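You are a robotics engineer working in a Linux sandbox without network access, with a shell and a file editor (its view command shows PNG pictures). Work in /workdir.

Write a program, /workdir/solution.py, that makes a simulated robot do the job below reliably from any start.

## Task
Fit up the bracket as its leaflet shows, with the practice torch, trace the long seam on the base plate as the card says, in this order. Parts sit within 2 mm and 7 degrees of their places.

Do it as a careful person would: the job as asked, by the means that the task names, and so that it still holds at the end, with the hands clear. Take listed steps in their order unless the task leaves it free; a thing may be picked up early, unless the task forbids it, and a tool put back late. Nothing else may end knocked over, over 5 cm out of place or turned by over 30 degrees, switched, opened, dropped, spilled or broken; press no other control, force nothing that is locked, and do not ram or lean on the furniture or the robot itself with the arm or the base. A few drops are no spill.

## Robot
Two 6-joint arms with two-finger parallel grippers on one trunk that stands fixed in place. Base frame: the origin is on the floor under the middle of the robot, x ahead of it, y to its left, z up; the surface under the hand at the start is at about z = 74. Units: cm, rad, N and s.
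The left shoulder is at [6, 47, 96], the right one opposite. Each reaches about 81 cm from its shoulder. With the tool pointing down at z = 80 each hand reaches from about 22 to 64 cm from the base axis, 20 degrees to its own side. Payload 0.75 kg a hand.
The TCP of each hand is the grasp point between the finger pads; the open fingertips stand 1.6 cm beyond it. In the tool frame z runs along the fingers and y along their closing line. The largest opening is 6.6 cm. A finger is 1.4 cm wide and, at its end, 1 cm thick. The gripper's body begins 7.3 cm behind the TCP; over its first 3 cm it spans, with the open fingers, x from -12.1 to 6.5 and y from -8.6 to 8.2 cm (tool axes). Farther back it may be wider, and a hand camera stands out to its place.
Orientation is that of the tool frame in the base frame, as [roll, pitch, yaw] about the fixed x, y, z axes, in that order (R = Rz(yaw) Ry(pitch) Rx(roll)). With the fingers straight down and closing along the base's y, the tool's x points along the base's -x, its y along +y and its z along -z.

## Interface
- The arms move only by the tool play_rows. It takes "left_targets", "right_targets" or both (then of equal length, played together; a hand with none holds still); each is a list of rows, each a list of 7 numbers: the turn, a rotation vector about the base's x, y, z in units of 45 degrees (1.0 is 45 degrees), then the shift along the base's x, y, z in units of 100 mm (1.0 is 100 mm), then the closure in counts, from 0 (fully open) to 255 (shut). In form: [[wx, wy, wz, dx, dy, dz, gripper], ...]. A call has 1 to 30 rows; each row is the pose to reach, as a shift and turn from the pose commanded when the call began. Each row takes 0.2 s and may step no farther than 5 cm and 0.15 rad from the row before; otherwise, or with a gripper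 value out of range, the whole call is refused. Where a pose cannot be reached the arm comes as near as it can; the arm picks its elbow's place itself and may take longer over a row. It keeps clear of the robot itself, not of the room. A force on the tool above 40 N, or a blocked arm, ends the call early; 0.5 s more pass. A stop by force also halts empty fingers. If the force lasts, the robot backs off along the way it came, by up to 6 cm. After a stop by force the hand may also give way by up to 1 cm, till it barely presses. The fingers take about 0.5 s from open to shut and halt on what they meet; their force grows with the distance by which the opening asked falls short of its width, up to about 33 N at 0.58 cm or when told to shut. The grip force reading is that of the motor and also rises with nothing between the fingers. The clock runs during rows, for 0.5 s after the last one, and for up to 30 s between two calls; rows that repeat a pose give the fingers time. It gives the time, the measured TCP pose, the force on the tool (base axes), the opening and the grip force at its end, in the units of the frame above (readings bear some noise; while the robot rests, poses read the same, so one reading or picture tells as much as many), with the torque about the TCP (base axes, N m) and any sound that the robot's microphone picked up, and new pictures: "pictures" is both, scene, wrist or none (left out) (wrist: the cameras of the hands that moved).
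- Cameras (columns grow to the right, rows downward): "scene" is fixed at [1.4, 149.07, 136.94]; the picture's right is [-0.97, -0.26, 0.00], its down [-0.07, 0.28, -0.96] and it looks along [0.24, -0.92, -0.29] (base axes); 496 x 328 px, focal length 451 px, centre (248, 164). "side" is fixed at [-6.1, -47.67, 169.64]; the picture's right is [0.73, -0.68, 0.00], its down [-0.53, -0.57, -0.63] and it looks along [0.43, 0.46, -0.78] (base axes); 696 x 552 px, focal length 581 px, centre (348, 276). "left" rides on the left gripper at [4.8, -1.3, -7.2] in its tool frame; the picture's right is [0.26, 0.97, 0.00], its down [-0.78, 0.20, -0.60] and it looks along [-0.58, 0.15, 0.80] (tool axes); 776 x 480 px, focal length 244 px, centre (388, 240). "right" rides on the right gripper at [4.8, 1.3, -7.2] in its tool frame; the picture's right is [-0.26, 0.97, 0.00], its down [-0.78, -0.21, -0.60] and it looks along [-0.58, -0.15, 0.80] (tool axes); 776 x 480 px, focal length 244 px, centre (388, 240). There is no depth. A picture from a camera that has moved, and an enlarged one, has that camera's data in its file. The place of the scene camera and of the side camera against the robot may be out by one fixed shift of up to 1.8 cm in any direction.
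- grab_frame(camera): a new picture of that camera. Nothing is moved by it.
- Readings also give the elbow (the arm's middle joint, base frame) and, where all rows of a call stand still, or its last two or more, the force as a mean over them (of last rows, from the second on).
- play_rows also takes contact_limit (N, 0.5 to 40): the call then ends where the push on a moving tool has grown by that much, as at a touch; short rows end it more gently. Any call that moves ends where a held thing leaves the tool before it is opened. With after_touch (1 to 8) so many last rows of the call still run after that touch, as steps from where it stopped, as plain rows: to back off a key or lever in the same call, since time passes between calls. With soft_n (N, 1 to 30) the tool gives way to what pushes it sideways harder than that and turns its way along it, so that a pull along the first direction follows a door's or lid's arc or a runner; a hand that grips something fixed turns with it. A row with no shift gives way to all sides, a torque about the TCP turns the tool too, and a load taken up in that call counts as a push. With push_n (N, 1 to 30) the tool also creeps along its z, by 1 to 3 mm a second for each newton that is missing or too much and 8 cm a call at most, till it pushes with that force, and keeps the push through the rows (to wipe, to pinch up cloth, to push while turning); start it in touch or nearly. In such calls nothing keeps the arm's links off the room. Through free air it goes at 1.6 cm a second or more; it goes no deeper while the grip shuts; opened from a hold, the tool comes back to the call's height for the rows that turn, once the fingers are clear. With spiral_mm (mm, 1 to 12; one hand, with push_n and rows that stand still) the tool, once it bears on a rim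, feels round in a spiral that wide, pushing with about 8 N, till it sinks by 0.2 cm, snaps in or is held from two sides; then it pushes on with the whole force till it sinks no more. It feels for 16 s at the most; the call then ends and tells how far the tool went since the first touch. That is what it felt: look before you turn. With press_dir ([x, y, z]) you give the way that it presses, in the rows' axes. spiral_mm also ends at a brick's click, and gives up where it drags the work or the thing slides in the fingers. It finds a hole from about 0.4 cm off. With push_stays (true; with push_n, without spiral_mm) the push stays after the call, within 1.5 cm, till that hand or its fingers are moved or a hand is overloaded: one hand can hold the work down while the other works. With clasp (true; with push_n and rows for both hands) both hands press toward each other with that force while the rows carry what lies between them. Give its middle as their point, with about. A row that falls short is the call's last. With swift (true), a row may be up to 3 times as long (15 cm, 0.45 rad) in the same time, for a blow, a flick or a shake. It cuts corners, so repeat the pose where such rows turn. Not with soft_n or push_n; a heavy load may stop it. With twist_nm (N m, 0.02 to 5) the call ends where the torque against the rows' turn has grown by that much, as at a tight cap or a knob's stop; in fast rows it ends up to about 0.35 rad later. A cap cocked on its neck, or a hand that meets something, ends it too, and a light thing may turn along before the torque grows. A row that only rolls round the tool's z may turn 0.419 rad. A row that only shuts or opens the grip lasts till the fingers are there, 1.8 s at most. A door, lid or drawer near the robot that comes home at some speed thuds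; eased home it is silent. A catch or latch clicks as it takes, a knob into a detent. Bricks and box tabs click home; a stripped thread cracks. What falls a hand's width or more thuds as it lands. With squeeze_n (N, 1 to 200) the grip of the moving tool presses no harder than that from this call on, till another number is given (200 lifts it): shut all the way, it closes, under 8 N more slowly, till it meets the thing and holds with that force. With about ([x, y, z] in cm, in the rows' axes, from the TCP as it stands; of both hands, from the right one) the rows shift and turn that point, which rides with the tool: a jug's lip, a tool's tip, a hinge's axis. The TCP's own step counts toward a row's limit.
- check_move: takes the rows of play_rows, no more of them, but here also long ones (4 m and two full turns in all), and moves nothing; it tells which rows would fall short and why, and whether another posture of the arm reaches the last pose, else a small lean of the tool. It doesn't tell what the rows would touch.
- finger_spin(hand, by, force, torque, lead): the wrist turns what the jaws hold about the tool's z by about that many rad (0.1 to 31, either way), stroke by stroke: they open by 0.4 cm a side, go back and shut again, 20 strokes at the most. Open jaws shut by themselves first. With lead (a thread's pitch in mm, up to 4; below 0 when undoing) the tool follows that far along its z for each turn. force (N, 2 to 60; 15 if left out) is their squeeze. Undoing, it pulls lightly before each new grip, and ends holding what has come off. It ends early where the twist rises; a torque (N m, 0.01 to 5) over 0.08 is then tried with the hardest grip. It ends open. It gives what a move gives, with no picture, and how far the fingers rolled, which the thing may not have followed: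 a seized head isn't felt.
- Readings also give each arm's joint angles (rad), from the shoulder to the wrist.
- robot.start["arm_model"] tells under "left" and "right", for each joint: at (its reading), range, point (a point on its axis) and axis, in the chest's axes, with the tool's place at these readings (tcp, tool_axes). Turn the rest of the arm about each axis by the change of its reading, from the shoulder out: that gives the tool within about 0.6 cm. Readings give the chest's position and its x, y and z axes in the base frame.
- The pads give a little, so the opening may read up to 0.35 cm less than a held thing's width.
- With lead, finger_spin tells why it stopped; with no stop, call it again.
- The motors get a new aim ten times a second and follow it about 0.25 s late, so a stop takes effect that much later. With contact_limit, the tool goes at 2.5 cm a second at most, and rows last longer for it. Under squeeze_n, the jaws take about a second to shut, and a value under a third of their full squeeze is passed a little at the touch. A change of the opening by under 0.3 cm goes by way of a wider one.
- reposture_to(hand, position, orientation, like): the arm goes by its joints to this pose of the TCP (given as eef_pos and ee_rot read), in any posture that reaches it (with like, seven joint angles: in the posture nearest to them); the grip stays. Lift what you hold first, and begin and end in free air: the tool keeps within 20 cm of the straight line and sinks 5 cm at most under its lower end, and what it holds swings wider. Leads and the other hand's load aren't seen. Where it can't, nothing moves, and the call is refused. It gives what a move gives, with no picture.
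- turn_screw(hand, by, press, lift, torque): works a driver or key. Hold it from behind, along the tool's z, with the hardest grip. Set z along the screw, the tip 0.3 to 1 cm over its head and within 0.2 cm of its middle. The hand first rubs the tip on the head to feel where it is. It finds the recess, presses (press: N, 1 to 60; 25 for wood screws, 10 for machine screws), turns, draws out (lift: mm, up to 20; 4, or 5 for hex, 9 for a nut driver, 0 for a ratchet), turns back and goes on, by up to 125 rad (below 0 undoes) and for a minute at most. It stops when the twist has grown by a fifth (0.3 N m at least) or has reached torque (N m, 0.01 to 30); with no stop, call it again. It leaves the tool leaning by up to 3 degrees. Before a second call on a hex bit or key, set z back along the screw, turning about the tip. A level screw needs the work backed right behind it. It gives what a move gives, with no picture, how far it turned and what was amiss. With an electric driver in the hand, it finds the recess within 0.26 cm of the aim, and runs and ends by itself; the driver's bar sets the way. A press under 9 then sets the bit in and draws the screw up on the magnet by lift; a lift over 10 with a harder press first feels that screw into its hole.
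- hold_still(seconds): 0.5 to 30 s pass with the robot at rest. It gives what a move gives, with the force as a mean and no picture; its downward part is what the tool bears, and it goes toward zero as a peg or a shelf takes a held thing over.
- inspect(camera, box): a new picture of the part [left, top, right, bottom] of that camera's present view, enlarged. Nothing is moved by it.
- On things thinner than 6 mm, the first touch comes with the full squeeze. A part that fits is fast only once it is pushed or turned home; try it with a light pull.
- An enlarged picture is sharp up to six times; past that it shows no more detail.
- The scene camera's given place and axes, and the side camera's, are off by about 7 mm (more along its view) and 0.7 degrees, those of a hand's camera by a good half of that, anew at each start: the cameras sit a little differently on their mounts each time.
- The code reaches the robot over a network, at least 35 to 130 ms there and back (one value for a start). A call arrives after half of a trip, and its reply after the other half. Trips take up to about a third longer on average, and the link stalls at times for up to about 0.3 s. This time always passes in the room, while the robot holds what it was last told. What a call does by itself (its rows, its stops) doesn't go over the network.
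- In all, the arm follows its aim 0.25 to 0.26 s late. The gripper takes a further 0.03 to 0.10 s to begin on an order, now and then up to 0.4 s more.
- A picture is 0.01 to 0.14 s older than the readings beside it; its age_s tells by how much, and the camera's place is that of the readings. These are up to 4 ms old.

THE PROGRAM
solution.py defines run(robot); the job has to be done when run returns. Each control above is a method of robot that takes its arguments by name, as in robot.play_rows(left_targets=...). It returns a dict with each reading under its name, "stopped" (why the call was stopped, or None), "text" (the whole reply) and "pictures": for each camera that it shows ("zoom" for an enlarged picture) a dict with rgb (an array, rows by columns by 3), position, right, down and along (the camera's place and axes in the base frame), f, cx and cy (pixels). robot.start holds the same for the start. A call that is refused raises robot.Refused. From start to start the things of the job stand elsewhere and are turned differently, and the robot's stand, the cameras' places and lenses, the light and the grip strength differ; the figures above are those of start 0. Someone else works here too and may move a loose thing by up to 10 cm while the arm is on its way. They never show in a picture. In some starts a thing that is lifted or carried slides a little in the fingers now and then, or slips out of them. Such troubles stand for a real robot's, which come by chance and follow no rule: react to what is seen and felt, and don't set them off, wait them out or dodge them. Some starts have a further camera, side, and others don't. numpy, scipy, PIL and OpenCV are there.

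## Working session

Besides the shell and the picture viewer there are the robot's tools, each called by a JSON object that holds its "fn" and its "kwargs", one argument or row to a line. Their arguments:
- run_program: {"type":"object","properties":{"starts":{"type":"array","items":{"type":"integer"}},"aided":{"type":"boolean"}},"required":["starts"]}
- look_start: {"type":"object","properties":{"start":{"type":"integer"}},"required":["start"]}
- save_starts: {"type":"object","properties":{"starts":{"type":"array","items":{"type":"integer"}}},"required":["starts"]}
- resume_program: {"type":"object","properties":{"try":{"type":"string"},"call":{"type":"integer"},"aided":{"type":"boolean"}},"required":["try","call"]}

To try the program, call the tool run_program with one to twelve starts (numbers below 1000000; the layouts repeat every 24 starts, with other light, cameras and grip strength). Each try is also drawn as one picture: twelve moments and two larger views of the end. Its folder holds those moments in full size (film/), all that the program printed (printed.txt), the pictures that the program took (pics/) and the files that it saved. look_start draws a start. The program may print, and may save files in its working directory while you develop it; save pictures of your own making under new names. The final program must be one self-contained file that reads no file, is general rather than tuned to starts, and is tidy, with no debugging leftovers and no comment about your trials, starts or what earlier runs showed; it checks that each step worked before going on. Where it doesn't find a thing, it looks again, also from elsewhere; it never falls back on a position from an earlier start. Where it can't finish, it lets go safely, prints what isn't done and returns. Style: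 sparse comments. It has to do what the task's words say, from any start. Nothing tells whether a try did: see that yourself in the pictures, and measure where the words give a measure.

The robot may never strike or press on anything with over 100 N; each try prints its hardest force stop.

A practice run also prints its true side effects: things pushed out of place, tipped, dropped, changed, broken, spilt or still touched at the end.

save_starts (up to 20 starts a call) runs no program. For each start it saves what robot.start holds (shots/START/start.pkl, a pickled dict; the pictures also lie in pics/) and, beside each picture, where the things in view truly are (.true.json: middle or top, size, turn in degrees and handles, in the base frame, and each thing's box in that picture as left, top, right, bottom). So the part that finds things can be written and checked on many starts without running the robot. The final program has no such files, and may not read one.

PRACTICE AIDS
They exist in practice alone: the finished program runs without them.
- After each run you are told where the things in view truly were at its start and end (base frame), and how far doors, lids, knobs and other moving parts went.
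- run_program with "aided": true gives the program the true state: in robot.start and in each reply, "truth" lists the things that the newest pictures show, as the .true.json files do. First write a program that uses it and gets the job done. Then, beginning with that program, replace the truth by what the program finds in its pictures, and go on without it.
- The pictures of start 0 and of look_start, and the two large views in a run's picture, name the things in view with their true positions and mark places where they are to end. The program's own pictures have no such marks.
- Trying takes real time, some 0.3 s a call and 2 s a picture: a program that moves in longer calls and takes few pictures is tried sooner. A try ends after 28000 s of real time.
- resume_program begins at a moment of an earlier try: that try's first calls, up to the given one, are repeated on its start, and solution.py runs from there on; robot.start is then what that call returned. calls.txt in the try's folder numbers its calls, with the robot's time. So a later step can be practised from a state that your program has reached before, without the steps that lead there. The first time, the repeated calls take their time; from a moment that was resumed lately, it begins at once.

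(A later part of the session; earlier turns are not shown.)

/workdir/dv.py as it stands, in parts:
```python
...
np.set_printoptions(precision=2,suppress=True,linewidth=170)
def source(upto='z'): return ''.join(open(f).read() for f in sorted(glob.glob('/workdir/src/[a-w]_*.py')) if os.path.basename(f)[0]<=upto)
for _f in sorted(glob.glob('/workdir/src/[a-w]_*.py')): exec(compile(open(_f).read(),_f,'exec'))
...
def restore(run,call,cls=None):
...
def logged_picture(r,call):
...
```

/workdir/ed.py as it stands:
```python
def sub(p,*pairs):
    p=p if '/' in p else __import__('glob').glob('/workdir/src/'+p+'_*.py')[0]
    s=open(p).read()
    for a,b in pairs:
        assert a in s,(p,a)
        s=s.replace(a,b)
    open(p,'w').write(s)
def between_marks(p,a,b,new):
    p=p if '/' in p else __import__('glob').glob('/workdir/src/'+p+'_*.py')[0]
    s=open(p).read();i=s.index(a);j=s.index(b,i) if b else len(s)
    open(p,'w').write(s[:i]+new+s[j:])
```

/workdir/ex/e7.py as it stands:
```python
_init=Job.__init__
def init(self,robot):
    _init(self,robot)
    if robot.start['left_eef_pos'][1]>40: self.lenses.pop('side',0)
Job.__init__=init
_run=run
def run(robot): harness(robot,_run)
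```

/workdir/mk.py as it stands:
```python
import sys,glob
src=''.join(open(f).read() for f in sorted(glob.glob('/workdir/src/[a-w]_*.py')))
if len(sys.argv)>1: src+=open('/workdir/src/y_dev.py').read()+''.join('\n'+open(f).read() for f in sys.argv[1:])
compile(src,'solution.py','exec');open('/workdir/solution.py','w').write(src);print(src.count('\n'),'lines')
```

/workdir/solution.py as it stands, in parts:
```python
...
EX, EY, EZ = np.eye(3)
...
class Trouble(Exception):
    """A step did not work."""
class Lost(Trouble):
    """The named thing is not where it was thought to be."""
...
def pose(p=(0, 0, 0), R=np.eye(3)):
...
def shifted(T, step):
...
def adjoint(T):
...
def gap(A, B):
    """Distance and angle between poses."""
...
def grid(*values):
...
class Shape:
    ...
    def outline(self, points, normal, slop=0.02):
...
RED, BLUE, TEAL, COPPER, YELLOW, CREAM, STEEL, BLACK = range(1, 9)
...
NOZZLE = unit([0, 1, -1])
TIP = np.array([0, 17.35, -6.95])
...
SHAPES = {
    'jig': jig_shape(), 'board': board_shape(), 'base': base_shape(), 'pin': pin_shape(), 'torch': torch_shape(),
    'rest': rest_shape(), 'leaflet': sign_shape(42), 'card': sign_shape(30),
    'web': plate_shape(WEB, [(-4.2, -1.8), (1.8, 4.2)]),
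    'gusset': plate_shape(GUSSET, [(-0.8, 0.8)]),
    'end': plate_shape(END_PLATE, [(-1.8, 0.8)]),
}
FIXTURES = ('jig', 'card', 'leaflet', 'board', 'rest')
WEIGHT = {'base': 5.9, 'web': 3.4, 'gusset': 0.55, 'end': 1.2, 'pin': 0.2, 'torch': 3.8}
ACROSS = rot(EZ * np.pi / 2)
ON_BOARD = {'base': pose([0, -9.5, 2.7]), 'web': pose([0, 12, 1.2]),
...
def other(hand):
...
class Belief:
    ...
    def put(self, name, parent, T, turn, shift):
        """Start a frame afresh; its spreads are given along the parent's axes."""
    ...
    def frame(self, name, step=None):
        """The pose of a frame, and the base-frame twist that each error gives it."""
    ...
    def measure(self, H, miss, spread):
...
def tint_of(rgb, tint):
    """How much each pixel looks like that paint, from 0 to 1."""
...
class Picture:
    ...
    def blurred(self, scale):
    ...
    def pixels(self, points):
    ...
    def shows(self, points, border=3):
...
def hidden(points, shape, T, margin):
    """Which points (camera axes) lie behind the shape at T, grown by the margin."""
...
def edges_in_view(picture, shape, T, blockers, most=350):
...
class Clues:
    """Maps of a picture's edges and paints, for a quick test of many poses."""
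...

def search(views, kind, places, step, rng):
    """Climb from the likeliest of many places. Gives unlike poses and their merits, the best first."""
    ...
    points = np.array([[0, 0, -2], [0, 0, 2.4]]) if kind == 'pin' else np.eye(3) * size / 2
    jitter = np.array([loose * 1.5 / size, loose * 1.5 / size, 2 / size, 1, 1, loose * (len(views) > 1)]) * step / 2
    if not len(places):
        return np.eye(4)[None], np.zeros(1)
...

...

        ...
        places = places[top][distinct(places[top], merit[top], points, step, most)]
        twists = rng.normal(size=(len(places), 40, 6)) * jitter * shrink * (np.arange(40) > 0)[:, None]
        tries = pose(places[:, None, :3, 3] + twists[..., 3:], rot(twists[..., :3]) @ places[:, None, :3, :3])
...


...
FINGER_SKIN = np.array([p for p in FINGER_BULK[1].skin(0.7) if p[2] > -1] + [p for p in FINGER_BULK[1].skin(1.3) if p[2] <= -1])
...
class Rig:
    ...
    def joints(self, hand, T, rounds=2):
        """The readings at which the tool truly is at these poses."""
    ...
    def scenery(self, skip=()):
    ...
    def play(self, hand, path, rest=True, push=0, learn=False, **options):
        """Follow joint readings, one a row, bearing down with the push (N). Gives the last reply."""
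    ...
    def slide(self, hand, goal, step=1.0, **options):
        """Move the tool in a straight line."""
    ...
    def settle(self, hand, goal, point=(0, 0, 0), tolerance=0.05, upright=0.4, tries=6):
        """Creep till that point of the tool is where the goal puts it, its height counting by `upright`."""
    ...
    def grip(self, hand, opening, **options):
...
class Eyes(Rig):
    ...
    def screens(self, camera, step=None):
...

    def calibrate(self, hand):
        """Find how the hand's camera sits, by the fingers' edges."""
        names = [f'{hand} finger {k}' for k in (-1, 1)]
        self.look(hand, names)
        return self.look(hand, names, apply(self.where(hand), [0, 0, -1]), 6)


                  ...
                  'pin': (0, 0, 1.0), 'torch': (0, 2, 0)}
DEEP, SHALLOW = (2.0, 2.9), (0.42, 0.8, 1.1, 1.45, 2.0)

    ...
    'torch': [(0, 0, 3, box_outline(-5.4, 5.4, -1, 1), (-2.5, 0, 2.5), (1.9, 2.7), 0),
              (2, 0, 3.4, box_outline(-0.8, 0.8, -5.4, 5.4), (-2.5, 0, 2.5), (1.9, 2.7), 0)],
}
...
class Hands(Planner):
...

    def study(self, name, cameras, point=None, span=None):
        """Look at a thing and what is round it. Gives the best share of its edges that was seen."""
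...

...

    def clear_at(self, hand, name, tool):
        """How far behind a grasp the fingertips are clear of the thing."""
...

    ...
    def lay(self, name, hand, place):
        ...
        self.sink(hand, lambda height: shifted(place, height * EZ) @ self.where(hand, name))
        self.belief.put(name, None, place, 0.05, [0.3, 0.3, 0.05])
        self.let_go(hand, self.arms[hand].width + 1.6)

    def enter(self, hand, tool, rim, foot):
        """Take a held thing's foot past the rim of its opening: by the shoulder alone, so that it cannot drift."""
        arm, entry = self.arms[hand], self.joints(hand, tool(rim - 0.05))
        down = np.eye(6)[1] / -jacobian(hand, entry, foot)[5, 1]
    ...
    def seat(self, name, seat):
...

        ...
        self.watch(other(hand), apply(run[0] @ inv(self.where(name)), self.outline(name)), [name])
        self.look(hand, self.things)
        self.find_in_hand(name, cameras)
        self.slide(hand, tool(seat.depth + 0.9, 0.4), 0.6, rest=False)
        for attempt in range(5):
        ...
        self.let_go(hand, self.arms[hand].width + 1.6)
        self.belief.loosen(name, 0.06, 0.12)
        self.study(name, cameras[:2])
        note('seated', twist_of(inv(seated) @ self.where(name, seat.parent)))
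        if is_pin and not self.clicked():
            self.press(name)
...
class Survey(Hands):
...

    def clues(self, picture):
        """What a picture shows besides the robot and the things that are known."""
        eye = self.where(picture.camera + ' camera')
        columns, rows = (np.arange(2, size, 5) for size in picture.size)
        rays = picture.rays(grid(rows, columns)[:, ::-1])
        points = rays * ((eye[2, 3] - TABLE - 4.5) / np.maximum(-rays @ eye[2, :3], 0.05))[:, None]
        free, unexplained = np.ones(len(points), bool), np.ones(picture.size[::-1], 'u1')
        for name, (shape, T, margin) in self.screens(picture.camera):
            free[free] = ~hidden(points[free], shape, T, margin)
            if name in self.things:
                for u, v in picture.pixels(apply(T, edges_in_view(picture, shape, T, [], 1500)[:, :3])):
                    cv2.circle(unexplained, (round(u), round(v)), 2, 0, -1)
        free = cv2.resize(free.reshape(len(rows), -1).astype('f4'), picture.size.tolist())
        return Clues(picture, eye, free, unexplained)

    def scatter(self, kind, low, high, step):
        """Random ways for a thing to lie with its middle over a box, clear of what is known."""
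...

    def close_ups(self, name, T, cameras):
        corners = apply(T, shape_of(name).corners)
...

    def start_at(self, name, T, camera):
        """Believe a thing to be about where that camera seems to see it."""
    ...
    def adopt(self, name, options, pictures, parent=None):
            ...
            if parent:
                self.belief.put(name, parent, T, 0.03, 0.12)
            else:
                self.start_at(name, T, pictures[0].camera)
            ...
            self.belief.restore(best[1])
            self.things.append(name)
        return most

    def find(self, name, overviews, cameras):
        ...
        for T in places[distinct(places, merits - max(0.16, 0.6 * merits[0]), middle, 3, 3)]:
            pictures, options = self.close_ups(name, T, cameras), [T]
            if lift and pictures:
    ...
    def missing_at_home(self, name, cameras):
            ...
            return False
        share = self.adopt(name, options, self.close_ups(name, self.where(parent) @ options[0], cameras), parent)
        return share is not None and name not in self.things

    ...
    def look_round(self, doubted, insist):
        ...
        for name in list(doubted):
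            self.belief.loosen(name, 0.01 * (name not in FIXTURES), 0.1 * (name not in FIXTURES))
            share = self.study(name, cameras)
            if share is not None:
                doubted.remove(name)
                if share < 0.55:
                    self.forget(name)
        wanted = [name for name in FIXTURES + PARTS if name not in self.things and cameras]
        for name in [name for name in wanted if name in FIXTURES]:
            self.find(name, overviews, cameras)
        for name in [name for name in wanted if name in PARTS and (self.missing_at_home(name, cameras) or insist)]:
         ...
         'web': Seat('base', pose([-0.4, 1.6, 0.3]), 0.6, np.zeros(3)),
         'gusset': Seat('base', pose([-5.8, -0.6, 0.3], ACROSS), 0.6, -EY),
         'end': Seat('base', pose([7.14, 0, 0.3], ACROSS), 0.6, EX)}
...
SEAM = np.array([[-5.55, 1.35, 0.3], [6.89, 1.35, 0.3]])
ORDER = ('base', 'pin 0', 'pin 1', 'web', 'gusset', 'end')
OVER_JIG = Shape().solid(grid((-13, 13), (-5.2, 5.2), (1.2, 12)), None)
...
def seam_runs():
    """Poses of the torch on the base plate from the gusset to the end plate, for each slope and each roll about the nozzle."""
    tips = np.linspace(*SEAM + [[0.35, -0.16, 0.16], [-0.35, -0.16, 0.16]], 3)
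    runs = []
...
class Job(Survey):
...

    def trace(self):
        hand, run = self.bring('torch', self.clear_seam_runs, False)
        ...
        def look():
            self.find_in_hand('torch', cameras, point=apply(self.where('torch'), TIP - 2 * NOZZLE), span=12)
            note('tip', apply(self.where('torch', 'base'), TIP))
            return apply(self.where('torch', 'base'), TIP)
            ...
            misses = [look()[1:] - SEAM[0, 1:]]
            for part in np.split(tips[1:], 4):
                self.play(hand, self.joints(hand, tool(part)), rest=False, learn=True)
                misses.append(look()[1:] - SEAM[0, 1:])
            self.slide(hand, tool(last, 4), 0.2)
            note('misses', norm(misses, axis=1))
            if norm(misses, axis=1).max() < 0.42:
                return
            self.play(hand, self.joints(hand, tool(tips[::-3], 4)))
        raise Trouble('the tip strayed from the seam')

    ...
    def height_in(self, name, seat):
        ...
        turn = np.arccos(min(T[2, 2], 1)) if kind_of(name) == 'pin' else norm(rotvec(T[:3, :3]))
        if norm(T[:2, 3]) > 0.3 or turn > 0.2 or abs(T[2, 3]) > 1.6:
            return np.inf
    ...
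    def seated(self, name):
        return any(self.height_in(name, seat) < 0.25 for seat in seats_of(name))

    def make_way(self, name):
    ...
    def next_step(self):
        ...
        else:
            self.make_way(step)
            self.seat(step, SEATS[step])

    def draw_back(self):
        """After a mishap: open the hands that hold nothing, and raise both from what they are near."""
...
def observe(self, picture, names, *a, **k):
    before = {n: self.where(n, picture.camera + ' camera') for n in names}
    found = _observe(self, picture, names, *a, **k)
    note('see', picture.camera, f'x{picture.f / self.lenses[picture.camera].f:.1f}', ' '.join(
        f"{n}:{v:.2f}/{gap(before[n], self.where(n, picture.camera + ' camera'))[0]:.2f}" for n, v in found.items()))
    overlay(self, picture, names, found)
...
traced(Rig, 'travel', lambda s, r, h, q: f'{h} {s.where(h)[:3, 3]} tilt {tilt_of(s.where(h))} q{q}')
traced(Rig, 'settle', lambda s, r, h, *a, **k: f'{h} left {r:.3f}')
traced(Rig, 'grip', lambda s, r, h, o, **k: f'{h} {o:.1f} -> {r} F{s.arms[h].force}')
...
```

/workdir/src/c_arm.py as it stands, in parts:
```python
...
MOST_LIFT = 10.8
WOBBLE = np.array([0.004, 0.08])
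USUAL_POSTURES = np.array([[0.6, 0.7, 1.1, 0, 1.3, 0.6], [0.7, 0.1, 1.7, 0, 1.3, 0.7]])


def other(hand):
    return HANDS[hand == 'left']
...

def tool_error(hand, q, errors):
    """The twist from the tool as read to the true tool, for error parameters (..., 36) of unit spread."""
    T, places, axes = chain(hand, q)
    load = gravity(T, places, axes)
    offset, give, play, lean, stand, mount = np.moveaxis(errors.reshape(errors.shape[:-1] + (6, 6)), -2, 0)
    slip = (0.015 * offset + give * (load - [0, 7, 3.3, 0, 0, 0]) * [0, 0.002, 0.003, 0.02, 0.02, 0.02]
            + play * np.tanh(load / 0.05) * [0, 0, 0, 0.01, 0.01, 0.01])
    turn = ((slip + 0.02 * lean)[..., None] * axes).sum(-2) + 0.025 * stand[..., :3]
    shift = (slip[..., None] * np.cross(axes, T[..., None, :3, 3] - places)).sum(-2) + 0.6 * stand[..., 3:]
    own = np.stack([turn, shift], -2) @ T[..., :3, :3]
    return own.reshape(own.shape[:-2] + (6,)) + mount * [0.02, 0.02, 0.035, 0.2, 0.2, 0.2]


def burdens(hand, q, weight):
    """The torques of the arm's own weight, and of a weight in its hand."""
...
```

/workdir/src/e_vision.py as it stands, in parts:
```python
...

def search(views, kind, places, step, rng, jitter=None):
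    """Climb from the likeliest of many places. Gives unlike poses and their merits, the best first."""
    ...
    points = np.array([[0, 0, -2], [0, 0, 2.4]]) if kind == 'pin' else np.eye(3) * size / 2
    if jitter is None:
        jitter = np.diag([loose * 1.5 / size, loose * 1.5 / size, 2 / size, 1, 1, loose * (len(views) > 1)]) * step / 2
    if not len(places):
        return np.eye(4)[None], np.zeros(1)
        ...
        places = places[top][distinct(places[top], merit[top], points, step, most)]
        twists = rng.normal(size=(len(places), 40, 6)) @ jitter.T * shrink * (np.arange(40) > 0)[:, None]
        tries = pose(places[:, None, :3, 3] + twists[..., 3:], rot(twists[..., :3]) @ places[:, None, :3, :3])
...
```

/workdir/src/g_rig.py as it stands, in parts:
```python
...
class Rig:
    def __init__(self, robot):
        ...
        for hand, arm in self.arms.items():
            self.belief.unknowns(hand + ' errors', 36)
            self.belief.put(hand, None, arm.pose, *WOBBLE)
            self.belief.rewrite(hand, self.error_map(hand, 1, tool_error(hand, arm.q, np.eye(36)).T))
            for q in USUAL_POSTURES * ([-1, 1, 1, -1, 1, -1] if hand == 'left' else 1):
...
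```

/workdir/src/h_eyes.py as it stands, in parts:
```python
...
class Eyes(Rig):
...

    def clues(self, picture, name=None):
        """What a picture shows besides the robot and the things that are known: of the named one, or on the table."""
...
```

```bash
cd /workdir; cat > errs.py <<'E'
import sys
from dv import *
def data(run):
    r=restore(run+'$',65);S=pickle.load(open(f'runs/{run}/states.pkl','rb'));D={h:[] for h in HANDS}
    r.belief.__dict__.update(S[max(S)]['belief']);J=r.where('jig')
    for c in sorted(S):
        s=S[c]
        if 'jig' not in s['things']: continue
        r.belief.__dict__.update(s['belief']);r.belief.P=r.belief.P.astype(float)
        for h in HANDS:
            a=s['arms'][h];T,H=r.belief.relative(h,'jig');sd=np.sqrt(np.diag(H@r.belief.P@H.T))
            if sd[3:].max()<0.075 and sd[:3].max()<0.004:
                w=sum(WEIGHT[kind_of(n)] for n in s['things'] if r.belief.parent[n]==h)
                row=(a['q'],twist_of(inv(a['pose'])@J@T),w)
                near=[i for i,d in enumerate(D[h]) if abs(d[0]-a['q']).max()<0.15 and d[2]==w]
                if near: D[h][near[0]]=row
                else: D[h].append(row)
    return D
if __name__=='__main__':
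    A={run:data(run) for run in sys.argv[1:]}
    pickle.dump(A,open('/tmp/errs.pkl','wb'));print({k:[len(x) for x in v.values()] for k,v in A.items()})
E
python3 errs.py 027_start{6,12,3,4,8,11}
cat > /tmp/t.py <<'E'
import sys;sys.path.insert(0,'/workdir')
from dv import *
from scipy.optimize import minimize
A=pickle.load(open('/tmp/errs.pkl','rb'))
def basis(h,q,w):
    T,pl,ax=chain(h,q);own,ld=burdens(h,q,w);R=T[:3,:3]
    Jr=(ax@R).T;Jt=(np.cross(ax,T[:3,3]-pl)@R).T;J=np.vstack([Jr,Jt]);Z=np.zeros((3,3))
    return np.hstack([J,J*(own+ld-[0,7,3.3,0,0,0]),J*np.tanh((own+ld)/0.05),np.vstack([Jr,0*Jt]),np.block([[R.T,Z],[Z,R.T]]),np.eye(6)])
names=['offset','give','play','lean','stand','mount']
sets=[]
for run,D in A.items():
    for h,d in D.items():
        q=np.array([x[0] for x in d]);dq=norm(q[:,None]-q,axis=-1)
        sets.append((run,h,np.vstack([basis(h,x[0],x[2]) for x in d]),np.concatenate([x[1] for x in d]),dq))
def cov(p,F,dq):
    s=np.exp(p);n=len(dq)
    return (F*s[:36]**2)@F.T+np.kron(np.exp(-dq/0.8),np.diag(np.repeat(s[36:38],3)**2))+np.diag(np.tile(np.repeat(s[38:40],3)**2,n))
p0=np.log(np.r_[[.02]*6,.002,.002,.003,.02,.02,.02,[.004]*6,[.01]*6,[.02]*3,[.6]*3,.02,.02,.04,.2,.2,.2,.004,.08,.002,.03])
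def f(p):
    tot=0.1*((p-p0)**2).sum();g=0.2*(p-p0);s=np.exp(p)
    for _,_,F,y,dq in sets:
        K=cov(p,F,dq);Ki=np.linalg.inv(K);a=Ki@y;tot+=0.5*y@a+0.5*np.linalg.slogdet(K)[1];W=Ki-np.outer(a,a);n=len(dq)
        g[:36]+=s[:36]**2*((W@F)*F).sum(0)
        for k,m in enumerate((np.repeat([1,0],3),np.repeat([0,1],3))):
            g[36+k]+=s[36+k]**2*(W*np.kron(np.exp(-dq/0.8),np.diag(m))).sum();g[38+k]+=s[38+k]**2*(np.diag(W)*np.tile(m,n)).sum()
    return tot,g
p=minimize(f,p0,jac=True,method='L-BFGS-B').x;s=np.exp(p);np.set_printoptions(precision=4)
for k,n in enumerate(names): print(n,s[6*k:6*k+6])
print(s[36:]);np.set_printoptions(precision=1)
for run,h,F,y,dq in sets:
    x=s[:36]**2*(F.T@np.linalg.solve(cov(p,F,dq),y));print(run[4:],h[0],'off',x[:6]*57,'give',x[7:11]*1000,'play',x[13:18]*57,'mount',x[30:]*[57,57,57,10,10,10])
E
python3 /tmp/t.py
```

```text
{'027_start6': [18, 27], '027_start12': [22, 38], '027_start3': [24, 11], '027_start4': [6, 9], '027_start8': [20, 34], '027_start11': [19, 27]}
offset [0.0187 0.0035 0.0041 0.0505 0.0302 0.0215]
give [0.002  0.0001 0.0001 0.0009 0.0009 0.0057]
play [0.004  0.0021 0.0024 0.0004 0.0004 0.0005]
lean [0.0013 0.0033 0.0033 0.003  0.0036 0.0102]
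stand [0.0043 0.0043 0.0014 1.043  0.9261 0.1451]
mount [0.0019 0.0015 0.0532 0.0772 0.0172 0.1047]
[0.0021 0.0518 0.0009 0.025 ]
start6 l off [-0.1 -0.1 -0.1  0.5 -2.3 -0.8] give [0.  0.1 0.6 0.1] play [-0. -0.  0. -0.  0.] mount [ 0.2 -0.  -4.7 -0.9  0.   1.3]
start6 r off [ 2.1  0.3 -0.2 -6.5 -0.6 -0.4] give [ 0.   0.1  0.5 -0.5] play [ 0.1 -0.1  0.  -0.   0. ] mount [-0.1 -0.1 -2.5 -0.8 -0.  -0.5]
start12 l off [ 1.1  0.  -0.3 -2.4 -2.1 -0.3] give [-0.  -0.   0.5 -0.5] play [ 0.  -0.1  0.  -0.   0. ] mount [-0.1  0.1 -1.7 -0.3 -0.1  0.6]
start12 r off [-0.6  0.  -0.   2.8 -1.2 -0.9] give [ 0.  -0.  -0.4 -0.5] play [ 0. -0.  0.  0. -0.] mount [ 0.   0.1 -5.5 -0.7  0.1  0.4]
start3 l off [ 0.1  0.1  0.1  2.  -3.4  0.6] give [ 0.   0.   0.5 -0.6] play [ 0.  0.  0. -0. -0.] mount [-0.1  0.1  3.8 -0.8 -0.2  0.4]
start3 r off [ 1.   0.  -0.2 -0.7  1.3  0.1] give [ 0.  -0.  -0.1  0.2] play [ 0.  -0.1 -0.  -0.  -0. ] mount [-0.2 -0.   0.7 -0.6 -0.   0.6]
start4 l off [ 2.2 -0.1 -0.2 -3.9 -3.  -0.2] give [-0.  -0.  -0.1 -0.2] play [-0.1 -0.1  0.  -0.   0. ] mount [-0.   0.1 -1.3 -0.7 -0.2  0.9]
start4 r off [-0.1 -0.2  0.   3.6 -1.1 -0.1] give [ 0.   0.   0.3 -0.1] play [-0.1  0.  -0.   0.   0. ] mount [-0.   0.1 -0.8 -0.5 -0.   1. ]
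start8 l off [ 0.6 -0.1 -0.2 -1.   0.1 -0.1] give [ 0.   0.   0.4 -0.2] play [-0.  -0.1  0.  -0.   0. ] mount [-0.2  0.1 -0.8 -0.8 -0.   1.3]
start8 r off [ 0.8  0.1 -0.2 -1.8 -0.7 -0.5] give [-0.  -0.  -0.7  0.3] play [ 0.1 -0.1 -0.  -0.  -0. ] mount [-0.   0.1 -2.9 -0.8 -0.   1.2]
start11 l off [-0.9  0.3 -0.2  2.5 -0.1  0.1] give [ 0.  -0.  -0.3 -0.3] play [ 0.1 -0.1 -0.  -0.  -0. ] mount [-0.1 -0.1  0.5 -0.8 -0.1  1.2]
start11 r off [ 0.4 -0.  -0.1 -1.4 -0.3 -0.4] give [ 0.   0.   0.4 -0.6] play [-0. -0.  0. -0.  0.] mount [ 0.  -0.1 -2.2 -0.7  0.1  1.1]
```

```bash
cd /workdir; cp src/c_arm.py /tmp/c_old.py; python3 - <<'E'
from ed import *
between_marks('c',"def tool_error(hand, q, errors):","def burdens(",'''def tool_error(hand, q, errors):
    """The twist from the tool as read to the true tool, for error parameters (..., 24) of unit spread."""
    T, places, axes = chain(hand, q)
    offset, give, stand, mount = np.moveaxis(errors.reshape(errors.shape[:-1] + (4, 6)) * ERROR_SPREADS, -2, 0)
    slip = offset + give * (gravity(T, places, axes) - [0, 7, 3.3, 0, 0, 0])
    turn = (slip[..., None] * axes).sum(-2) + stand[..., :3]
    shift = (slip[..., None] * np.cross(axes, T[..., None, :3, 3] - places)).sum(-2) + stand[..., 3:]
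    own = np.stack([turn, shift], -2) @ T[..., :3, :3]
    return own.reshape(own.shape[:-2] + (6,)) + mount


''')
sub('c',("WOBBLE = np.array([0.004, 0.08])\n","""WOBBLE = np.array([0.004, 0.08])
# Spreads of the joints' offsets, of their give under load, and of twists of the arm's stand and of the hand.
ERROR_SPREADS = np.array([[0.02, 0.007, 0.007, 0.05, 0.035, 0.055], [0, 0.0006, 0.0006, 0.003, 0.003, 0.003],
                          [0.007, 0.007, 0.005, 1.3, 1.3, 0.4], [0.005, 0.005, 0.005, 0.12, 0.08, 0.12]])
"""))
sub('g',("np.eye(36)","np.eye(ERROR_SPREADS.size)"),("' errors', 36)","' errors', ERROR_SPREADS.size)"))
E
cat > /tmp/t.py <<'E'
import sys;sys.path.insert(0,'/workdir')
from dv import *
A=pickle.load(open('/tmp/errs.pkl','rb'))
new=tool_error;exec(open('/tmp/c_old.py').read());old=tool_error
for run,D in A.items():
  for h,d in D.items():
    o=[]
    for fn,n in((old,36),(new,24)):
        Fs=[fn(h,x[0],np.eye(n)).T for x in d];R=np.diag(np.repeat(WOBBLE,3)**2)
        U=[fn(h,q,np.eye(n)).T[3:] for q in USUAL_POSTURES*([-1,1,1,-1,1,-1] if h=='left' else 1)]
        F=np.vstack(U+[Fs[0]]);y=np.r_[np.zeros(6),d[0][1]];K=np.linalg.inv(F@F.T+block_diag(.64*np.eye(6),R));x=F.T@K@y;P=np.eye(n)-F.T@K@F
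        e=np.array([a[1]-f@x for a,f in zip(d,Fs)]);z=np.array([v@np.linalg.solve(f@P@f.T+2*R,v) for v,f in zip(e,Fs)])
        o.append(f'{norm(e[:,:3],axis=1).max()*57:.1f}deg {norm(e[:,3:],axis=1).max():.1f}cm z{z.max()**.5:.1f}')
    print(run,h,o)
E
python3 /tmp/t.py
```

```text
027_start6 left ['4.4deg 1.6cm z2.6', '1.3deg 0.6cm z2.7']
027_start6 right ['6.8deg 3.8cm z5.9', '2.4deg 1.1cm z2.7']
027_start12 left ['3.5deg 1.4cm z3.3', '2.7deg 1.1cm z2.4']
027_start12 right ['4.9deg 1.6cm z2.9', '1.0deg 0.5cm z1.9']
027_start3 left ['5.3deg 1.6cm z4.0', '1.8deg 1.0cm z3.2']
027_start3 right ['2.9deg 1.3cm z3.4', '3.0deg 0.8cm z2.4']
027_start4 left ['5.8deg 3.2cm z5.6', '2.5deg 1.5cm z2.9']
027_start4 right ['4.1deg 1.7cm z3.2', '0.5deg 0.5cm z1.4']
027_start8 left ['1.2deg 0.7cm z2.5', '0.8deg 0.6cm z3.3']
027_start8 right ['1.4deg 0.8cm z2.0', '1.0deg 0.4cm z2.2']
027_start11 left ['2.5deg 1.5cm z2.8', '1.3deg 0.7cm z1.7']
027_start11 right ['1.6deg 1.2cm z2.1', '0.8deg 0.5cm z1.6']
```

```bash
cd /workdir; cat > /tmp/t.py <<'E'
import sys,time;sys.path.insert(0,'/workdir')
from dv import *
rng=np.random.default_rng(1)
for run in('027_start8','027_start11'):
  r=restore(run+'$',65);S=pickle.load(open(f'runs/{run}/states.pkl','rb'));done={}
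  for c in sorted(S):
    n,kw,rep=r.log[c];s=S[c]
    if n not in('inspect','grab_frame') or kw['camera'] not in HANDS: continue
    h=kw['camera'];held=[m for m in s['things'] if s['belief']['parent'][m]==h]
    if not held or (held[0],h) in done: continue
    name=held[0];done[name,h]=1
    r.belief.restore(s['belief']);r.belief.P=r.belief.P.astype(float);r.things=s['things']
    for g in HANDS: r.arms[g].__dict__.update(s['arms'][g])
    P=logged_picture(r,c);f=r.observe(P,r.things).get(name,0);T=r.where(name,h);B=r.belief.saved();o=[];t0=time.time()
    for rep in range(4):
        tw=np.array([0,rng.choice([-1,1])*rng.uniform(.2,.5),0,rng.uniform(-1,1),0,rng.uniform(-1,1)]);res=''
        for mode in(0,1):
            r.belief.restore(B);r.belief.local[name]=nudge(tw)@T
            r.belief.loosen(name,*IN_PADS*[[0.3],[0.8]],r.where(h,name))
            g=(r.refind(P,name) if mode else r.observe(P,r.things)).get(name,0)
            d=norm(apply(r.where(name,h),SKINS[kind_of(name)])-apply(T,SKINS[kind_of(name)]),axis=1).mean() if 'pin' not in name else norm(apply(r.where(name,h)-T,[[0,0,2.4],[0,0,-2]]),axis=1).mean()
            res+='-' if g<0.5 else 'Y' if d<0.3 else f'F{g:.2f}'
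        o.append(res)
    print(run[4:],name,h,round(f,2),o,round(time.time()-t0))
E
python3 /tmp/t.py
```

```text
start8 torch right 0.15 ['F0.60-', '--', 'F0.61-', 'F0.64-'] 12
start8 base left 0.89 ['YY', 'YY', 'YF0.66', 'YY'] 6
start8 base right 0.89 ['-Y', '-F0.65', '--', 'Y-'] 11
start8 pin 1 right 0.87 ['F0.73Y', 'YY', 'YY', '-F0.81'] 11
start8 pin 0 right 0.85 ['-F0.82', '-F0.79', '-F0.82', '-F0.82'] 7
start8 web left 0.86 ['F0.93F0.88', 'F0.53F0.89', 'F0.90F0.93', 'F0.91F0.91'] 5
start8 web right 0.85 ['F0.66F0.69', '-F0.78', '-F0.73', 'F0.61F0.62'] 9
start8 gusset left 0.93 ['F0.57-', '--', '--', '--'] 6
start8 gusset right 0.95 ['YF0.75', 'F0.89F0.74', 'YF0.71', 'YF0.72'] 8
start8 end right 0.75 ['YY', '-Y', 'YY', 'YY'] 7
start11 base left 0.81 ['Y-', 'YY', 'YY', 'F0.59Y'] 8
start11 base right 0.79 ['--', '-Y', '-Y', '--'] 11
start11 pin 1 right 0.85 ['F0.85Y', 'YF0.85', '-Y', 'YF0.85'] 8
start11 pin 0 left 0.92 ['YF0.81', '-F0.79', 'F0.62F0.74', 'F0.82F0.79'] 9
start11 web left 0.9 ['F0.92F0.67', 'F0.92F0.64', 'F0.93F0.68', 'F0.92F0.65'] 7
start11 web right 0.76 ['Y-', 'YF0.68', 'Y-', 'Y-'] 7
start11 gusset left 0.8 ['F0.62F0.74', '-F0.69', 'F0.56-', '-F0.75'] 4
start11 gusset right 0.87 ['F0.55F0.80', 'YF0.74', 'F0.74F0.77', 'F0.61F0.63'] 5
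start11 end right 0.75 ['YY', 'F0.54Y', 'YY', 'YY'] 6
start11 torch right 0.71 ['--', 'Y-', '--', '--'] 12
```

```bash
cd /workdir; cat > why.py <<'E'
import sys
from dv import *
def why(r,n,h,T=None):
    g=grasps_of(kind_of(n));T=r.where(n) if T is None else T;tools=T@g.pose
    a=r.arms[h];q=joints_for(h,tools);q2=joints_for(h,backed(tools));ok=(leeway(q)>0.04)&(leeway(q2)>0.04)&(apply(tools,PALM[h].corners[:16])[...,2].min(1)>TABLE+.5)
    print(n,h,'grasps',len(ok),'reach',ok.sum());rows=[]
    for j in np.flatnonzero(ok):
        pts=apply(tools[j],hand_skin(h,g.opening[j]));d={m:distances(pts,[(shape_of(m),r.where(m))],3,0).min() for m in r.things if m!=n};d['table']=pts[:,2].min()-TABLE;d['stand']=distances(pts,[(STAND,np.eye(4))],3,0).min()
        m=min(d,key=d.get);rows.append((round(float(d[m]),2),m,g.width[j],round(g.cost[j],1),tools[j][:3,2]))
    for x in sorted(rows,key=lambda x:-x[0])[:4]: print('  ',x)
def load(run,c):
    r=restore(run+'$',c)
    for h in HANDS:
        if len(r.belief.values[h+' errors'])!=ERROR_SPREADS.size: r.belief.values[h+' errors']=np.zeros(ERROR_SPREADS.size)
    return r
if __name__=='__main__':
    r=load(sys.argv[1],int(sys.argv[2]))
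    for h in HANDS: why(r,sys.argv[3],h)
E
python3 why.py 027_start3 391 torch; python3 why.py 027_start4 263 web;  python3 -c "
from dv import *
for k in ('web','gusset','end','base','torch'):
    g=grasps_of(k);print(k,{w:(int((g.width==w).sum()),round(g.cost[g.width==w].min(),1)) for w in np.unique(g.width)})"
```

```text
torch left grasps 193 reach 0
torch right grasps 193 reach 0
web left grasps 536 reach 0
web right grasps 536 reach 28
   (-0.41, 'table', np.float64(6.0), np.float64(3.6), array([ 0., -0., -1.]))
   (-0.41, 'table', np.float64(6.0), np.float64(3.6), array([ 0., -0., -1.]))
   (-0.45, 'jig', np.float64(6.0), np.float64(5.1), array([ 0.03, -0.5 , -0.87]))
   (-0.46, 'jig', np.float64(6.0), np.float64(5.1), array([-0.03,  0.5 , -0.87]))
web {np.float64(0.5): (480, np.float64(1.1)), np.float64(6.0): (56, np.float64(2.7))}
gusset {np.float64(0.5): (480, np.float64(0.9)), np.float64(3.7): (290, np.float64(2.6))}
end {np.float64(0.5): (480, np.float64(0.9)), np.float64(5.2): (334, np.float64(2.5))}
base {np.float64(0.6): (40, np.float64(2.2)), np.float64(5.8): (680, np.float64(1.0))}
torch {np.int64(3): (193, np.float64(0.8))}
```

```bash
cd /workdir; python3 - <<'E'
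from ed import *
# --- undo the wide search
sub('e',("def search(views, kind, places, step, rng, jitter=None):","def search(views, kind, places, step, rng):"),
("""    if jitter is None:
        jitter = np.diag([loose * 1.5 / size, loose * 1.5 / size, 2 / size, 1, 1, loose * (len(views) > 1)]) * step / 2
""","""    jitter = np.array([loose * 1.5 / size, loose * 1.5 / size, 2 / size, 1, 1, loose * (len(views) > 1)]) * step / 2
"""),("@ jitter.T * shrink","* jitter * shrink"))
between_marks('h',"    def clues(self, picture, name=None):","    def calibrate(",'''    def hunt(self, frame, starts, pictures, names, bar):
        """Fit the pictures from each of these starts for a frame. Keeps and gives the best fit, if it passes the bar."""
        before = self.belief.saved()
        best = bar, None, before
        for start in starts:
            self.belief.local[frame] = start
            found = [self.observe(picture, names).get(names[0], 0) for picture in pictures]
            if sum(found) > best[0]:
                best = sum(found), found, self.belief.saved()
            self.belief.restore(before)
            if best[0] > 0.8 * len(pictures):
                break
        self.belief.restore(best[2])
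        return best[1]

    def close_ups(self, cameras, points, border):
        span = np.ptp(points, axis=0).max() + 2 * border
        boxes = {camera: self.box_round(camera, points.mean(0), span) for camera in cameras if camera in self.lenses}
        return [self.picture(camera, box) for camera, box in boxes.items() if box]

    def take_in(self, picture):
        """Fit all that is known to a picture. Where a hand's camera has lost its bearings, hunt for them."""
        hand, found = picture.camera, self.observe(picture, self.things)
        outside = {name: share for name, share in found.items() if self.belief.parent[name] != hand and kind_of(name) != 'pin'}
        if hand in HANDS and max(outside.values(), default=1) < 0.55:
            span = self.belief.span[hand]
            twists = self.rng.multivariate_normal(np.zeros(6), 2 * self.belief.P[span, span], 8, check_valid='ignore')
            for name in sorted(outside, key=outside.get)[:-3:-1]:
                if self.hunt(hand, self.where(hand) @ nudge(twists), [picture], [name], 0.7):
                    return self.observe(picture, self.things)
        return found

    def look(self, camera):
        return self.take_in(self.picture(camera))

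''')
between_marks('h',"    def calibrate(",None,'''    def calibrate(self, hand):
        """Find how the hand's camera sits, by the fingers' edges."""
        for picture in [self.picture(hand)] + self.close_ups([hand], apply(self.where(hand), [-EZ]), 3):
            self.observe(picture, [f'{hand} finger {k}' for k in (-1, 1)])
''')
sub('n',("    def scatter(",'''    def clues(self, picture):
        """What a picture shows besides the robot and the things that are known."""
        eye = self.where(picture.camera + ' camera')
        columns, rows = (np.arange(2, size, 5) for size in picture.size)
        rays = picture.rays(grid(rows, columns)[:, ::-1])
        points = rays * ((eye[2, 3] - TABLE - 4.5) / np.maximum(-rays @ eye[2, :3], 0.05))[:, None]
        free, unexplained = np.ones(len(points), bool), np.ones(picture.size[::-1], 'u1')
        for name, (shape, T, margin) in self.screens(picture.camera):
            free[free] = ~hidden(points[free], shape, T, margin)
            if name in self.things:
                for u, v in picture.pixels(apply(T, edges_in_view(picture, shape, T, [], 1500)[:, :3])):
                    cv2.circle(unexplained, (round(u), round(v)), 2, 0, -1)
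        free = cv2.resize(free.reshape(len(rows), -1).astype('f4'), picture.size.tolist())
        return Clues(picture, eye, free, unexplained)

    def scatter('''),
("self.close_ups(name, T, cameras), [T]","self.close_ups(cameras, apply(T, SHAPES[kind].corners), 3), [T]"),
("""        share = self.adopt(name, options, self.close_ups(name, self.where(parent) @ options[0], cameras), parent)
""","""        pictures = self.close_ups(cameras, apply(self.where(parent) @ options[0], shape_of(name).corners), 3)
        share = self.adopt(name, options, pictures, parent)
"""),
("""            self.things.append(name)
        return most""","""            self.things.append(name)
            self.ground(name)
        return most"""),
("""                self.belief.put(name, parent, T, 0.03, 0.12)
""","""                self.belief.put(name, parent, T, 0.02, 0.1)
                self.doubt(name)
"""),
("""            self.belief.loosen(name, 0.01 * (name not in FIXTURES), 0.1 * (name not in FIXTURES))
""","""            self.doubt(name)
"""),
("""                if share < 0.55:
                    self.forget(name)
""","""                if share < 0.55:
                    self.forget(name)
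                else:
                    self.ground(name)
"""))
between_marks('n',"    def close_ups(self, name","    def start_at(","")
sub('j',("SHALLOW = (2.0, 2.9), (0.42,","SHALLOW = (2.0, 2.9), (0.35,"),("(2, 0, 3.4, box","(2, 0, 3.5, box"))
sub('b',("FIXTURES = ('jig', 'card', 'leaflet', 'board', 'rest')\n","FIXTURES = ('jig', 'card', 'leaflet', 'board', 'rest')\nPLATES = ('web', 'gusset', 'end')\n"))
between_marks('m',"    def study(self","    def clear_at(",'''    def study(self, name, cameras):
        """Look at a thing and what is round it. Gives the best share of its edges that was seen."""
        shares = [self.take_in(picture).get(name) for picture in self.close_ups(cameras, self.outline(name), 4)]
        return max([share for share in shares if share is not None], default=None)

    def doubt(self, name):
        """Allow for what may have happened to a part unseen; a plate can come to lean in its slots."""
        if name not in FIXTURES:
            in_slots = name in PLATES and self.belief.parent[name] in ('board', 'base')
            self.belief.loosen(name, [0.1 if in_slots else 0.01, 0.01, 0.01], 0.06)

    def ground(self, name):
        """A loose thing rests on what is under it, and does not sink into that."""
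        for attempt in range(3 if name not in FIXTURES and not self.belief.parent[name] else 0):
            T, J = self.belief.frame(name)
            points = apply(T, SKINS[kind_of(name)])
            gaps, raised = distances(np.stack([points, points + 0.1 * EZ]), self.scenery([name]), 1)
            lowest = np.where(raised - gaps > 0.09, gaps, np.inf).argmin()
            if -0.6 < gaps[lowest] < (-0.04 if attempt else 0.7):
                self.belief.measure((adjoint(pose(-points[lowest])) @ J)[5:], -gaps[[lowest]], 0.04)

    def find_in_hand(self, name, cameras, points=None):
        """See how a held thing sits, and hunt for it where it has slid. Gives each camera's share of it."""
        hand = self.belief.parent[name]
        pictures = self.close_ups(cameras, self.outline(name) if points is None else points, 4)
        self.belief.loosen(name, *IN_PADS * [[0.02], [0.08]], self.where(hand, name))
        shares = {picture.camera: self.take_in(picture).get(name) for picture in pictures}
        pictures = [picture for picture in pictures if shares[picture.camera] is not None]
        shares = {picture.camera: shares[picture.camera] for picture in pictures}
        if min(shares.values(), default=1) < 0.45 or max(shares.values(), default=1) < 0.55:
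            before = self.belief.saved()
            self.belief.loosen(name, *IN_PADS * [[0.12], [0.4]], self.where(hand, name))
            slides = self.rng.normal(size=(24, 6)) * [0, 0.4, 0, 0.8, 0, 0.8] * np.linspace(0, 1, 24)[:, None] ** 0.5
            bar = max(sum(shares.values()) + 0.25, 0.6 * len(shares))
            found = self.hunt(name, nudge(slides) @ self.where(name, hand), pictures[::-1], [name], bar)
            note('hunted', name, shares, found)
            if found:
                return dict(zip(shares, found[::-1]))
            self.belief.restore(before)
            if max(shares.values()) < 0.5:
                raise Lost(name)
        return shares

    def close_on(self, name, hand, grasp, place):
        """Shut a hand on a thing, as if that were at the place. Gives how the thing then sits in the hand."""
        giver, like = self.belief.parent[name], inv(self.where(name)) @ place

        def goal():
            return self.where(name) @ like @ grasp.pose

        self.shape_hand(hand, grasp.opening)
        self.reach(hand, backed(goal()))
        if giver in HANDS:
            if self.find_in_hand(name, [giver, hand]).get(hand, 1) < 0.45:
                raise Trouble(f'the {hand} hand does not make out the {name}')
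        else:
            self.belief.loosen(name, [0, 0, 0.01], [0.1, 0.1, 0.02], pose(R=self.where(name)[:3, :3].T))
            if (self.study(name, [hand]) or 0) < 0.5:
                self.watch(other(hand), self.outline(name), [name])
                if (self.study(name, [other(hand), 'side']) or 0) < 0.5:
                    raise Lost(name)
        back = self.clear_at(hand, name, like @ grasp.pose)
        self.slide(hand, backed(goal(), back))
        self.study(name, [hand, giver])
        self.settle(hand, backed(goal(), back), tolerance=0.15)
        self.slide(hand, goal(), 0.5, contact_limit=18)
        if gap(self.where(hand), goal())[0] > 0.7:
            self.slide(hand, backed(goal()))
            raise Trouble(f'the {hand} hand touched something on its way to the {name}')
        self.settle(hand, goal(), tolerance=0.1, upright=0.7)
        tips = apply(self.where(hand), hand_skin(hand, grasp.width)[:2 * len(FINGER_SKIN)])
        under = distances(tips, self.scenery([name]), 1).min()
        if giver is None and abs(distances(tips - 0.1 * EZ, self.scenery([name]), 1).min() + 0.1 - under) < 0.01 and under < 0.35:
            self.slide(hand, shifted(self.where(hand), -(under + 0.05) * EZ), 0.1)
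        off = twist_of(inv(self.where(hand)) @ goal()) * [0, 1, 0, 1, 0, 1]
        if abs(self.grip(hand, 0) - grasp.width + 0.1) > 0.35:
            self.let_go(hand, grasp.opening)
            raise Trouble(f'the {hand} hand missed the {name}')
        return nudge(off) @ inv(grasp.pose)

    def pick(self, name, hand, grasp, run):
        """Take a thing from where it rests, or from the other hand."""
        giver = self.belief.parent[name]
        in_hand = self.close_on(name, hand, grasp, run[0])
        self.taken.add(name)
        self.placed.pop(name, None)
        drag = (run[-1] - run[0])[:3, 3] * [1, 1, 0]
        if norm(drag) > 1:
            self.slide(hand, shifted(self.where(hand), drag + 0.3 * EZ), 0.5)
        self.belief.put(name, hand, in_hand, *IN_PADS * [[0.04], [0.15]])
        if giver in HANDS:
            self.steady(hand)
            self.let_go(giver, self.arms[giver].width + 1.6)
        else:
            self.slide(hand, shifted(self.where(hand), LIFT * EZ), 0.6)
        self.check_hold(hand)
        self.find_in_hand(name, [hand, giver])

    def straighten(self, name, place):
        """Set a leaning plate upright, by shutting the fingers on it where it should stand."""
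        grasps = grasps_of(name)
        grasps = Grasp(*(values[grasps.width < 1] for values in grasps._replace(opening=grasps.opening + 2.2)))
        costs = np.array([self.fits(hand, name, grasps, place[None, None])[0] for hand in HANDS]) + grasps.cost / 3
        h, j = np.unravel_index(costs.argmin(), costs.shape)
        if np.isfinite(costs[h, j]):
            self.close_on(name, HANDS[h], Grasp(*(values[j] for values in grasps)), place)
            self.let_go(HANDS[h], grasps.opening[j])
            self.belief.put(name, 'base', self.where(None, 'base') @ place, 0.02, 0.08)
            self.check_plates(HANDS[h])

    def check_plates(self, hand):
        """See whether the plates that stand in the base plate have come to lean."""
        plates = [name for name in PLATES if name in self.things and self.belief.parent[name] == 'base']
        for name in plates:
            self.doubt(name)
        if plates:
            for picture in self.close_ups([other(hand), 'side', hand], np.vstack([self.outline(name) for name in plates]), 2):
                self.take_in(picture)

''')
sub('m',("self.look(hand, self.things)","self.look(hand)"),
("""        self.belief.loosen(name, 0.06, 0.12)
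        self.study(name, cameras[:2])
""","""        self.belief.loosen(name, 0.06, 0.12)
        self.study(name, cameras[:2])
        self.check_plates(hand)
"""),
("""        self.belief.put(name, None, place, 0.05, [0.3, 0.3, 0.05])
        self.let_go(hand, self.arms[hand].width + 1.6)
""","""        self.belief.put(name, None, place, 0.05, [0.3, 0.3, 0.05])
        self.let_go(hand, self.arms[hand].width + 1.6)
        if (self.study(name, [hand, other(hand), 'side']) or 0) < 0.55:
            raise Lost(name)
        self.ground(name)
"""))
sub('p',("pose([-5.8, -0.6, 0.3], ACROSS)","pose([-5.8, -0.65, 0.3], ACROSS)"),
("[[0.35, -0.16, 0.16], [-0.35, -0.16, 0.16]]","[[0.65, -0.19, 0.19], [-0.65, -0.19, 0.19]]"),
("""ORDER = (""","""BEAD = grid(np.arange(-4, 5.4, 0.15), [1.2], [0.45])
ORDER = ("""),
("""            self.find_in_hand('torch', cameras, point=apply(self.where('torch'), TIP - 2 * NOZZLE), span=12)
""","""            self.find_in_hand('torch', cameras, apply(self.where('torch'), [TIP, TIP - 5 * NOZZLE]))
"""),
("""        self.look(hand, self.things)
        self.look(other(hand), self.things)
""","""        self.look(hand)
        self.look(other(hand))
"""),
("""            for part in np.split(tips[1:], 4):
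                self.play(hand, self.joints(hand, tool(part)), rest=False, learn=True)
""","""            for part in np.split(tips[1:], [20, 42, 64]):
                self.play(hand, self.joints(hand, tool(part)), rest=len(part) < 10, learn=True)
"""),
("""            if norm(misses, axis=1).max() < 0.42:
                return
""","""            seen, yellow = self.bead(cameras)
            if not seen.all():
                self.watch(other(hand), apply(self.where('base'), BEAD[~seen]), sweep=sweep)
                seen, yellow = np.array([seen, yellow]) | self.bead([other(hand)])
            note('bead', seen.mean(), yellow.mean())
            if (yellow == seen).all() and (seen.all() or norm(misses, axis=1).max() < 0.42):
                return self.check_plates(hand)
"""),
("raise Trouble('the tip strayed from the seam')","raise Trouble('the bead has gaps')"),
("""    def trace(self):""","""    def bead(self, cameras):
        \"\"\"Which points of the seam the cameras see, and which of them show the yellow bead.\"\"\"
        seen, yellow = np.zeros((2, len(BEAD)), bool)
        for picture in self.close_ups(cameras, apply(self.where('base'), BEAD), 3):
            if self.take_in(picture).get('base', 0) >= 0.6:
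                points = apply(self.where('base', picture.camera + ' camera'), BEAD + np.array([0, -0.1, 0.1])[:, None, None] * [0, 1, 1])
                clear = picture.shows(points[0]) & ~np.any([hidden(points[0], shape, T, margin + 0.1)
                                                            for _, (shape, T, margin) in self.screens(picture.camera)], 0)
                paint = cv2.remap(tint_of(picture.blurred(1), YELLOW), picture.pixels(points).astype('f4'), None, cv2.INTER_LINEAR)
                seen, yellow = seen | clear, yellow | clear & (paint.max(0) > 0.4)
        return seen, yellow

    def trace(self):"""),
("turn > 0.2 or","turn > 0.3 or"),
("""        return any(self.height_in(name, seat) < 0.25 for seat in seats_of(name))
""","""        if name in PLATES:
            return self.height_in(name, SEATS[name]) < 0.19 and self.where(name, 'base')[2, 2] > np.cos(0.06)
        return any(self.height_in(name, seat) < 0.25 for seat in seats_of(name))
"""),
("""        else:
            self.make_way(step)
            self.seat(step, SEATS[step])
""","""        else:
            if step in PLATES and self.height_in(step, SEATS[step]) < 0.3:
                self.straighten(step, self.where('base') @ SEATS[step].pose)
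            if not self.seated(step):
                self.make_way(step)
                self.seat(step, SEATS[step])
"""))
sub('y',("traced(Rig, 'settle'","traced(Eyes, 'hunt', lambda s, r, f, st, p, n, b: f'{f} {n} {r}')\ntraced(Rig, 'settle'"),
("""    found = _observe(self, picture, names, *a, **k)
""","""    found = _observe(self, picture, names, *a, **k)
    if sys._getframe(2).f_code.co_name == 'hunt': return found
"""))
E
python3 mk.py ex/e7.py; python3 -m pyflakes solution.py 2>/dev/null | head; python3 -c "
from dv import *
for k in ('web','gusset','end','base','torch','pin'):
    g=grasps_of(k);print(k,{float(w):(int((g.width==w).sum()),round(float(g.cost[g.width==w].min()),1)) for w in np.unique(g.width)})"
cat > sm.py <<'E'
import sys,glob,re
for d in sorted(glob.glob(f'/workdir/runs/{sys.argv[1]}*')):
    out=[];last=None
    for l in open(d+'/trace.txt'):
        m=re.match(r'\[(\d+)\] (STEP|TROUBLE|missing|cpu|SOUND|STOP|misses|bead|hunted|hunt|plan|Traceback)(.*)',l)
        if re.match(r'\w*(Error|Refused)',l): out.append(l.strip()[:120])
        if not m: continue
        c,k,t=m.groups();t=t.strip()
        if k=='missing': t='' if t=='[] []' else 'miss'+re.sub(r"['\[\] ]",'',t)
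        elif k=='STEP': t=f'|{c} {t}'
        elif k=='SOUND': t=t[7:]
        elif k=='plan': w=t.replace('pin ','pin').split();t=w[2]+w[3][0].upper() if w[2] in('pass','lay') else ''
        elif k=='TROUBLE': t=f'!{c} '+t[:75]
        elif k=='STOP': t='STOP'
        elif k=='hunt': t='' if 'None' in t else 'hunt:'+t.split()[0]
        elif k=='hunted': t='' if t.endswith('None') else 'slid'
        elif k=='misses': t='tip'+max(re.findall(r'[\d.]+',t),key=float)
        elif k=='bead': t='bead'+'/'.join(x[:4] for x in t.split())
        else: t=k+t
        if t and t!=last: out.append(t);last=t
    s=' '.join(out);print(d.split('_')[-1],s if len(s)<520 else s[:450]+' ... '+s[-60:])
E
```

```text
2363 lines
web {0.5: (480, 1.1), 6.0: (48, 2.7)}
gusset {0.5: (480, 0.9), 3.7: (242, 2.6)}
end {0.5: (480, 0.9), 5.2: (296, 2.5)}
base {0.6: (40, 2.2), 5.8: (664, 1.0)}
torch {3.0: (193, 0.8), 3.5: (200, 0.8)}
pin {0.8: (40, 2.5), 1.8: (576, 0.8)}
```

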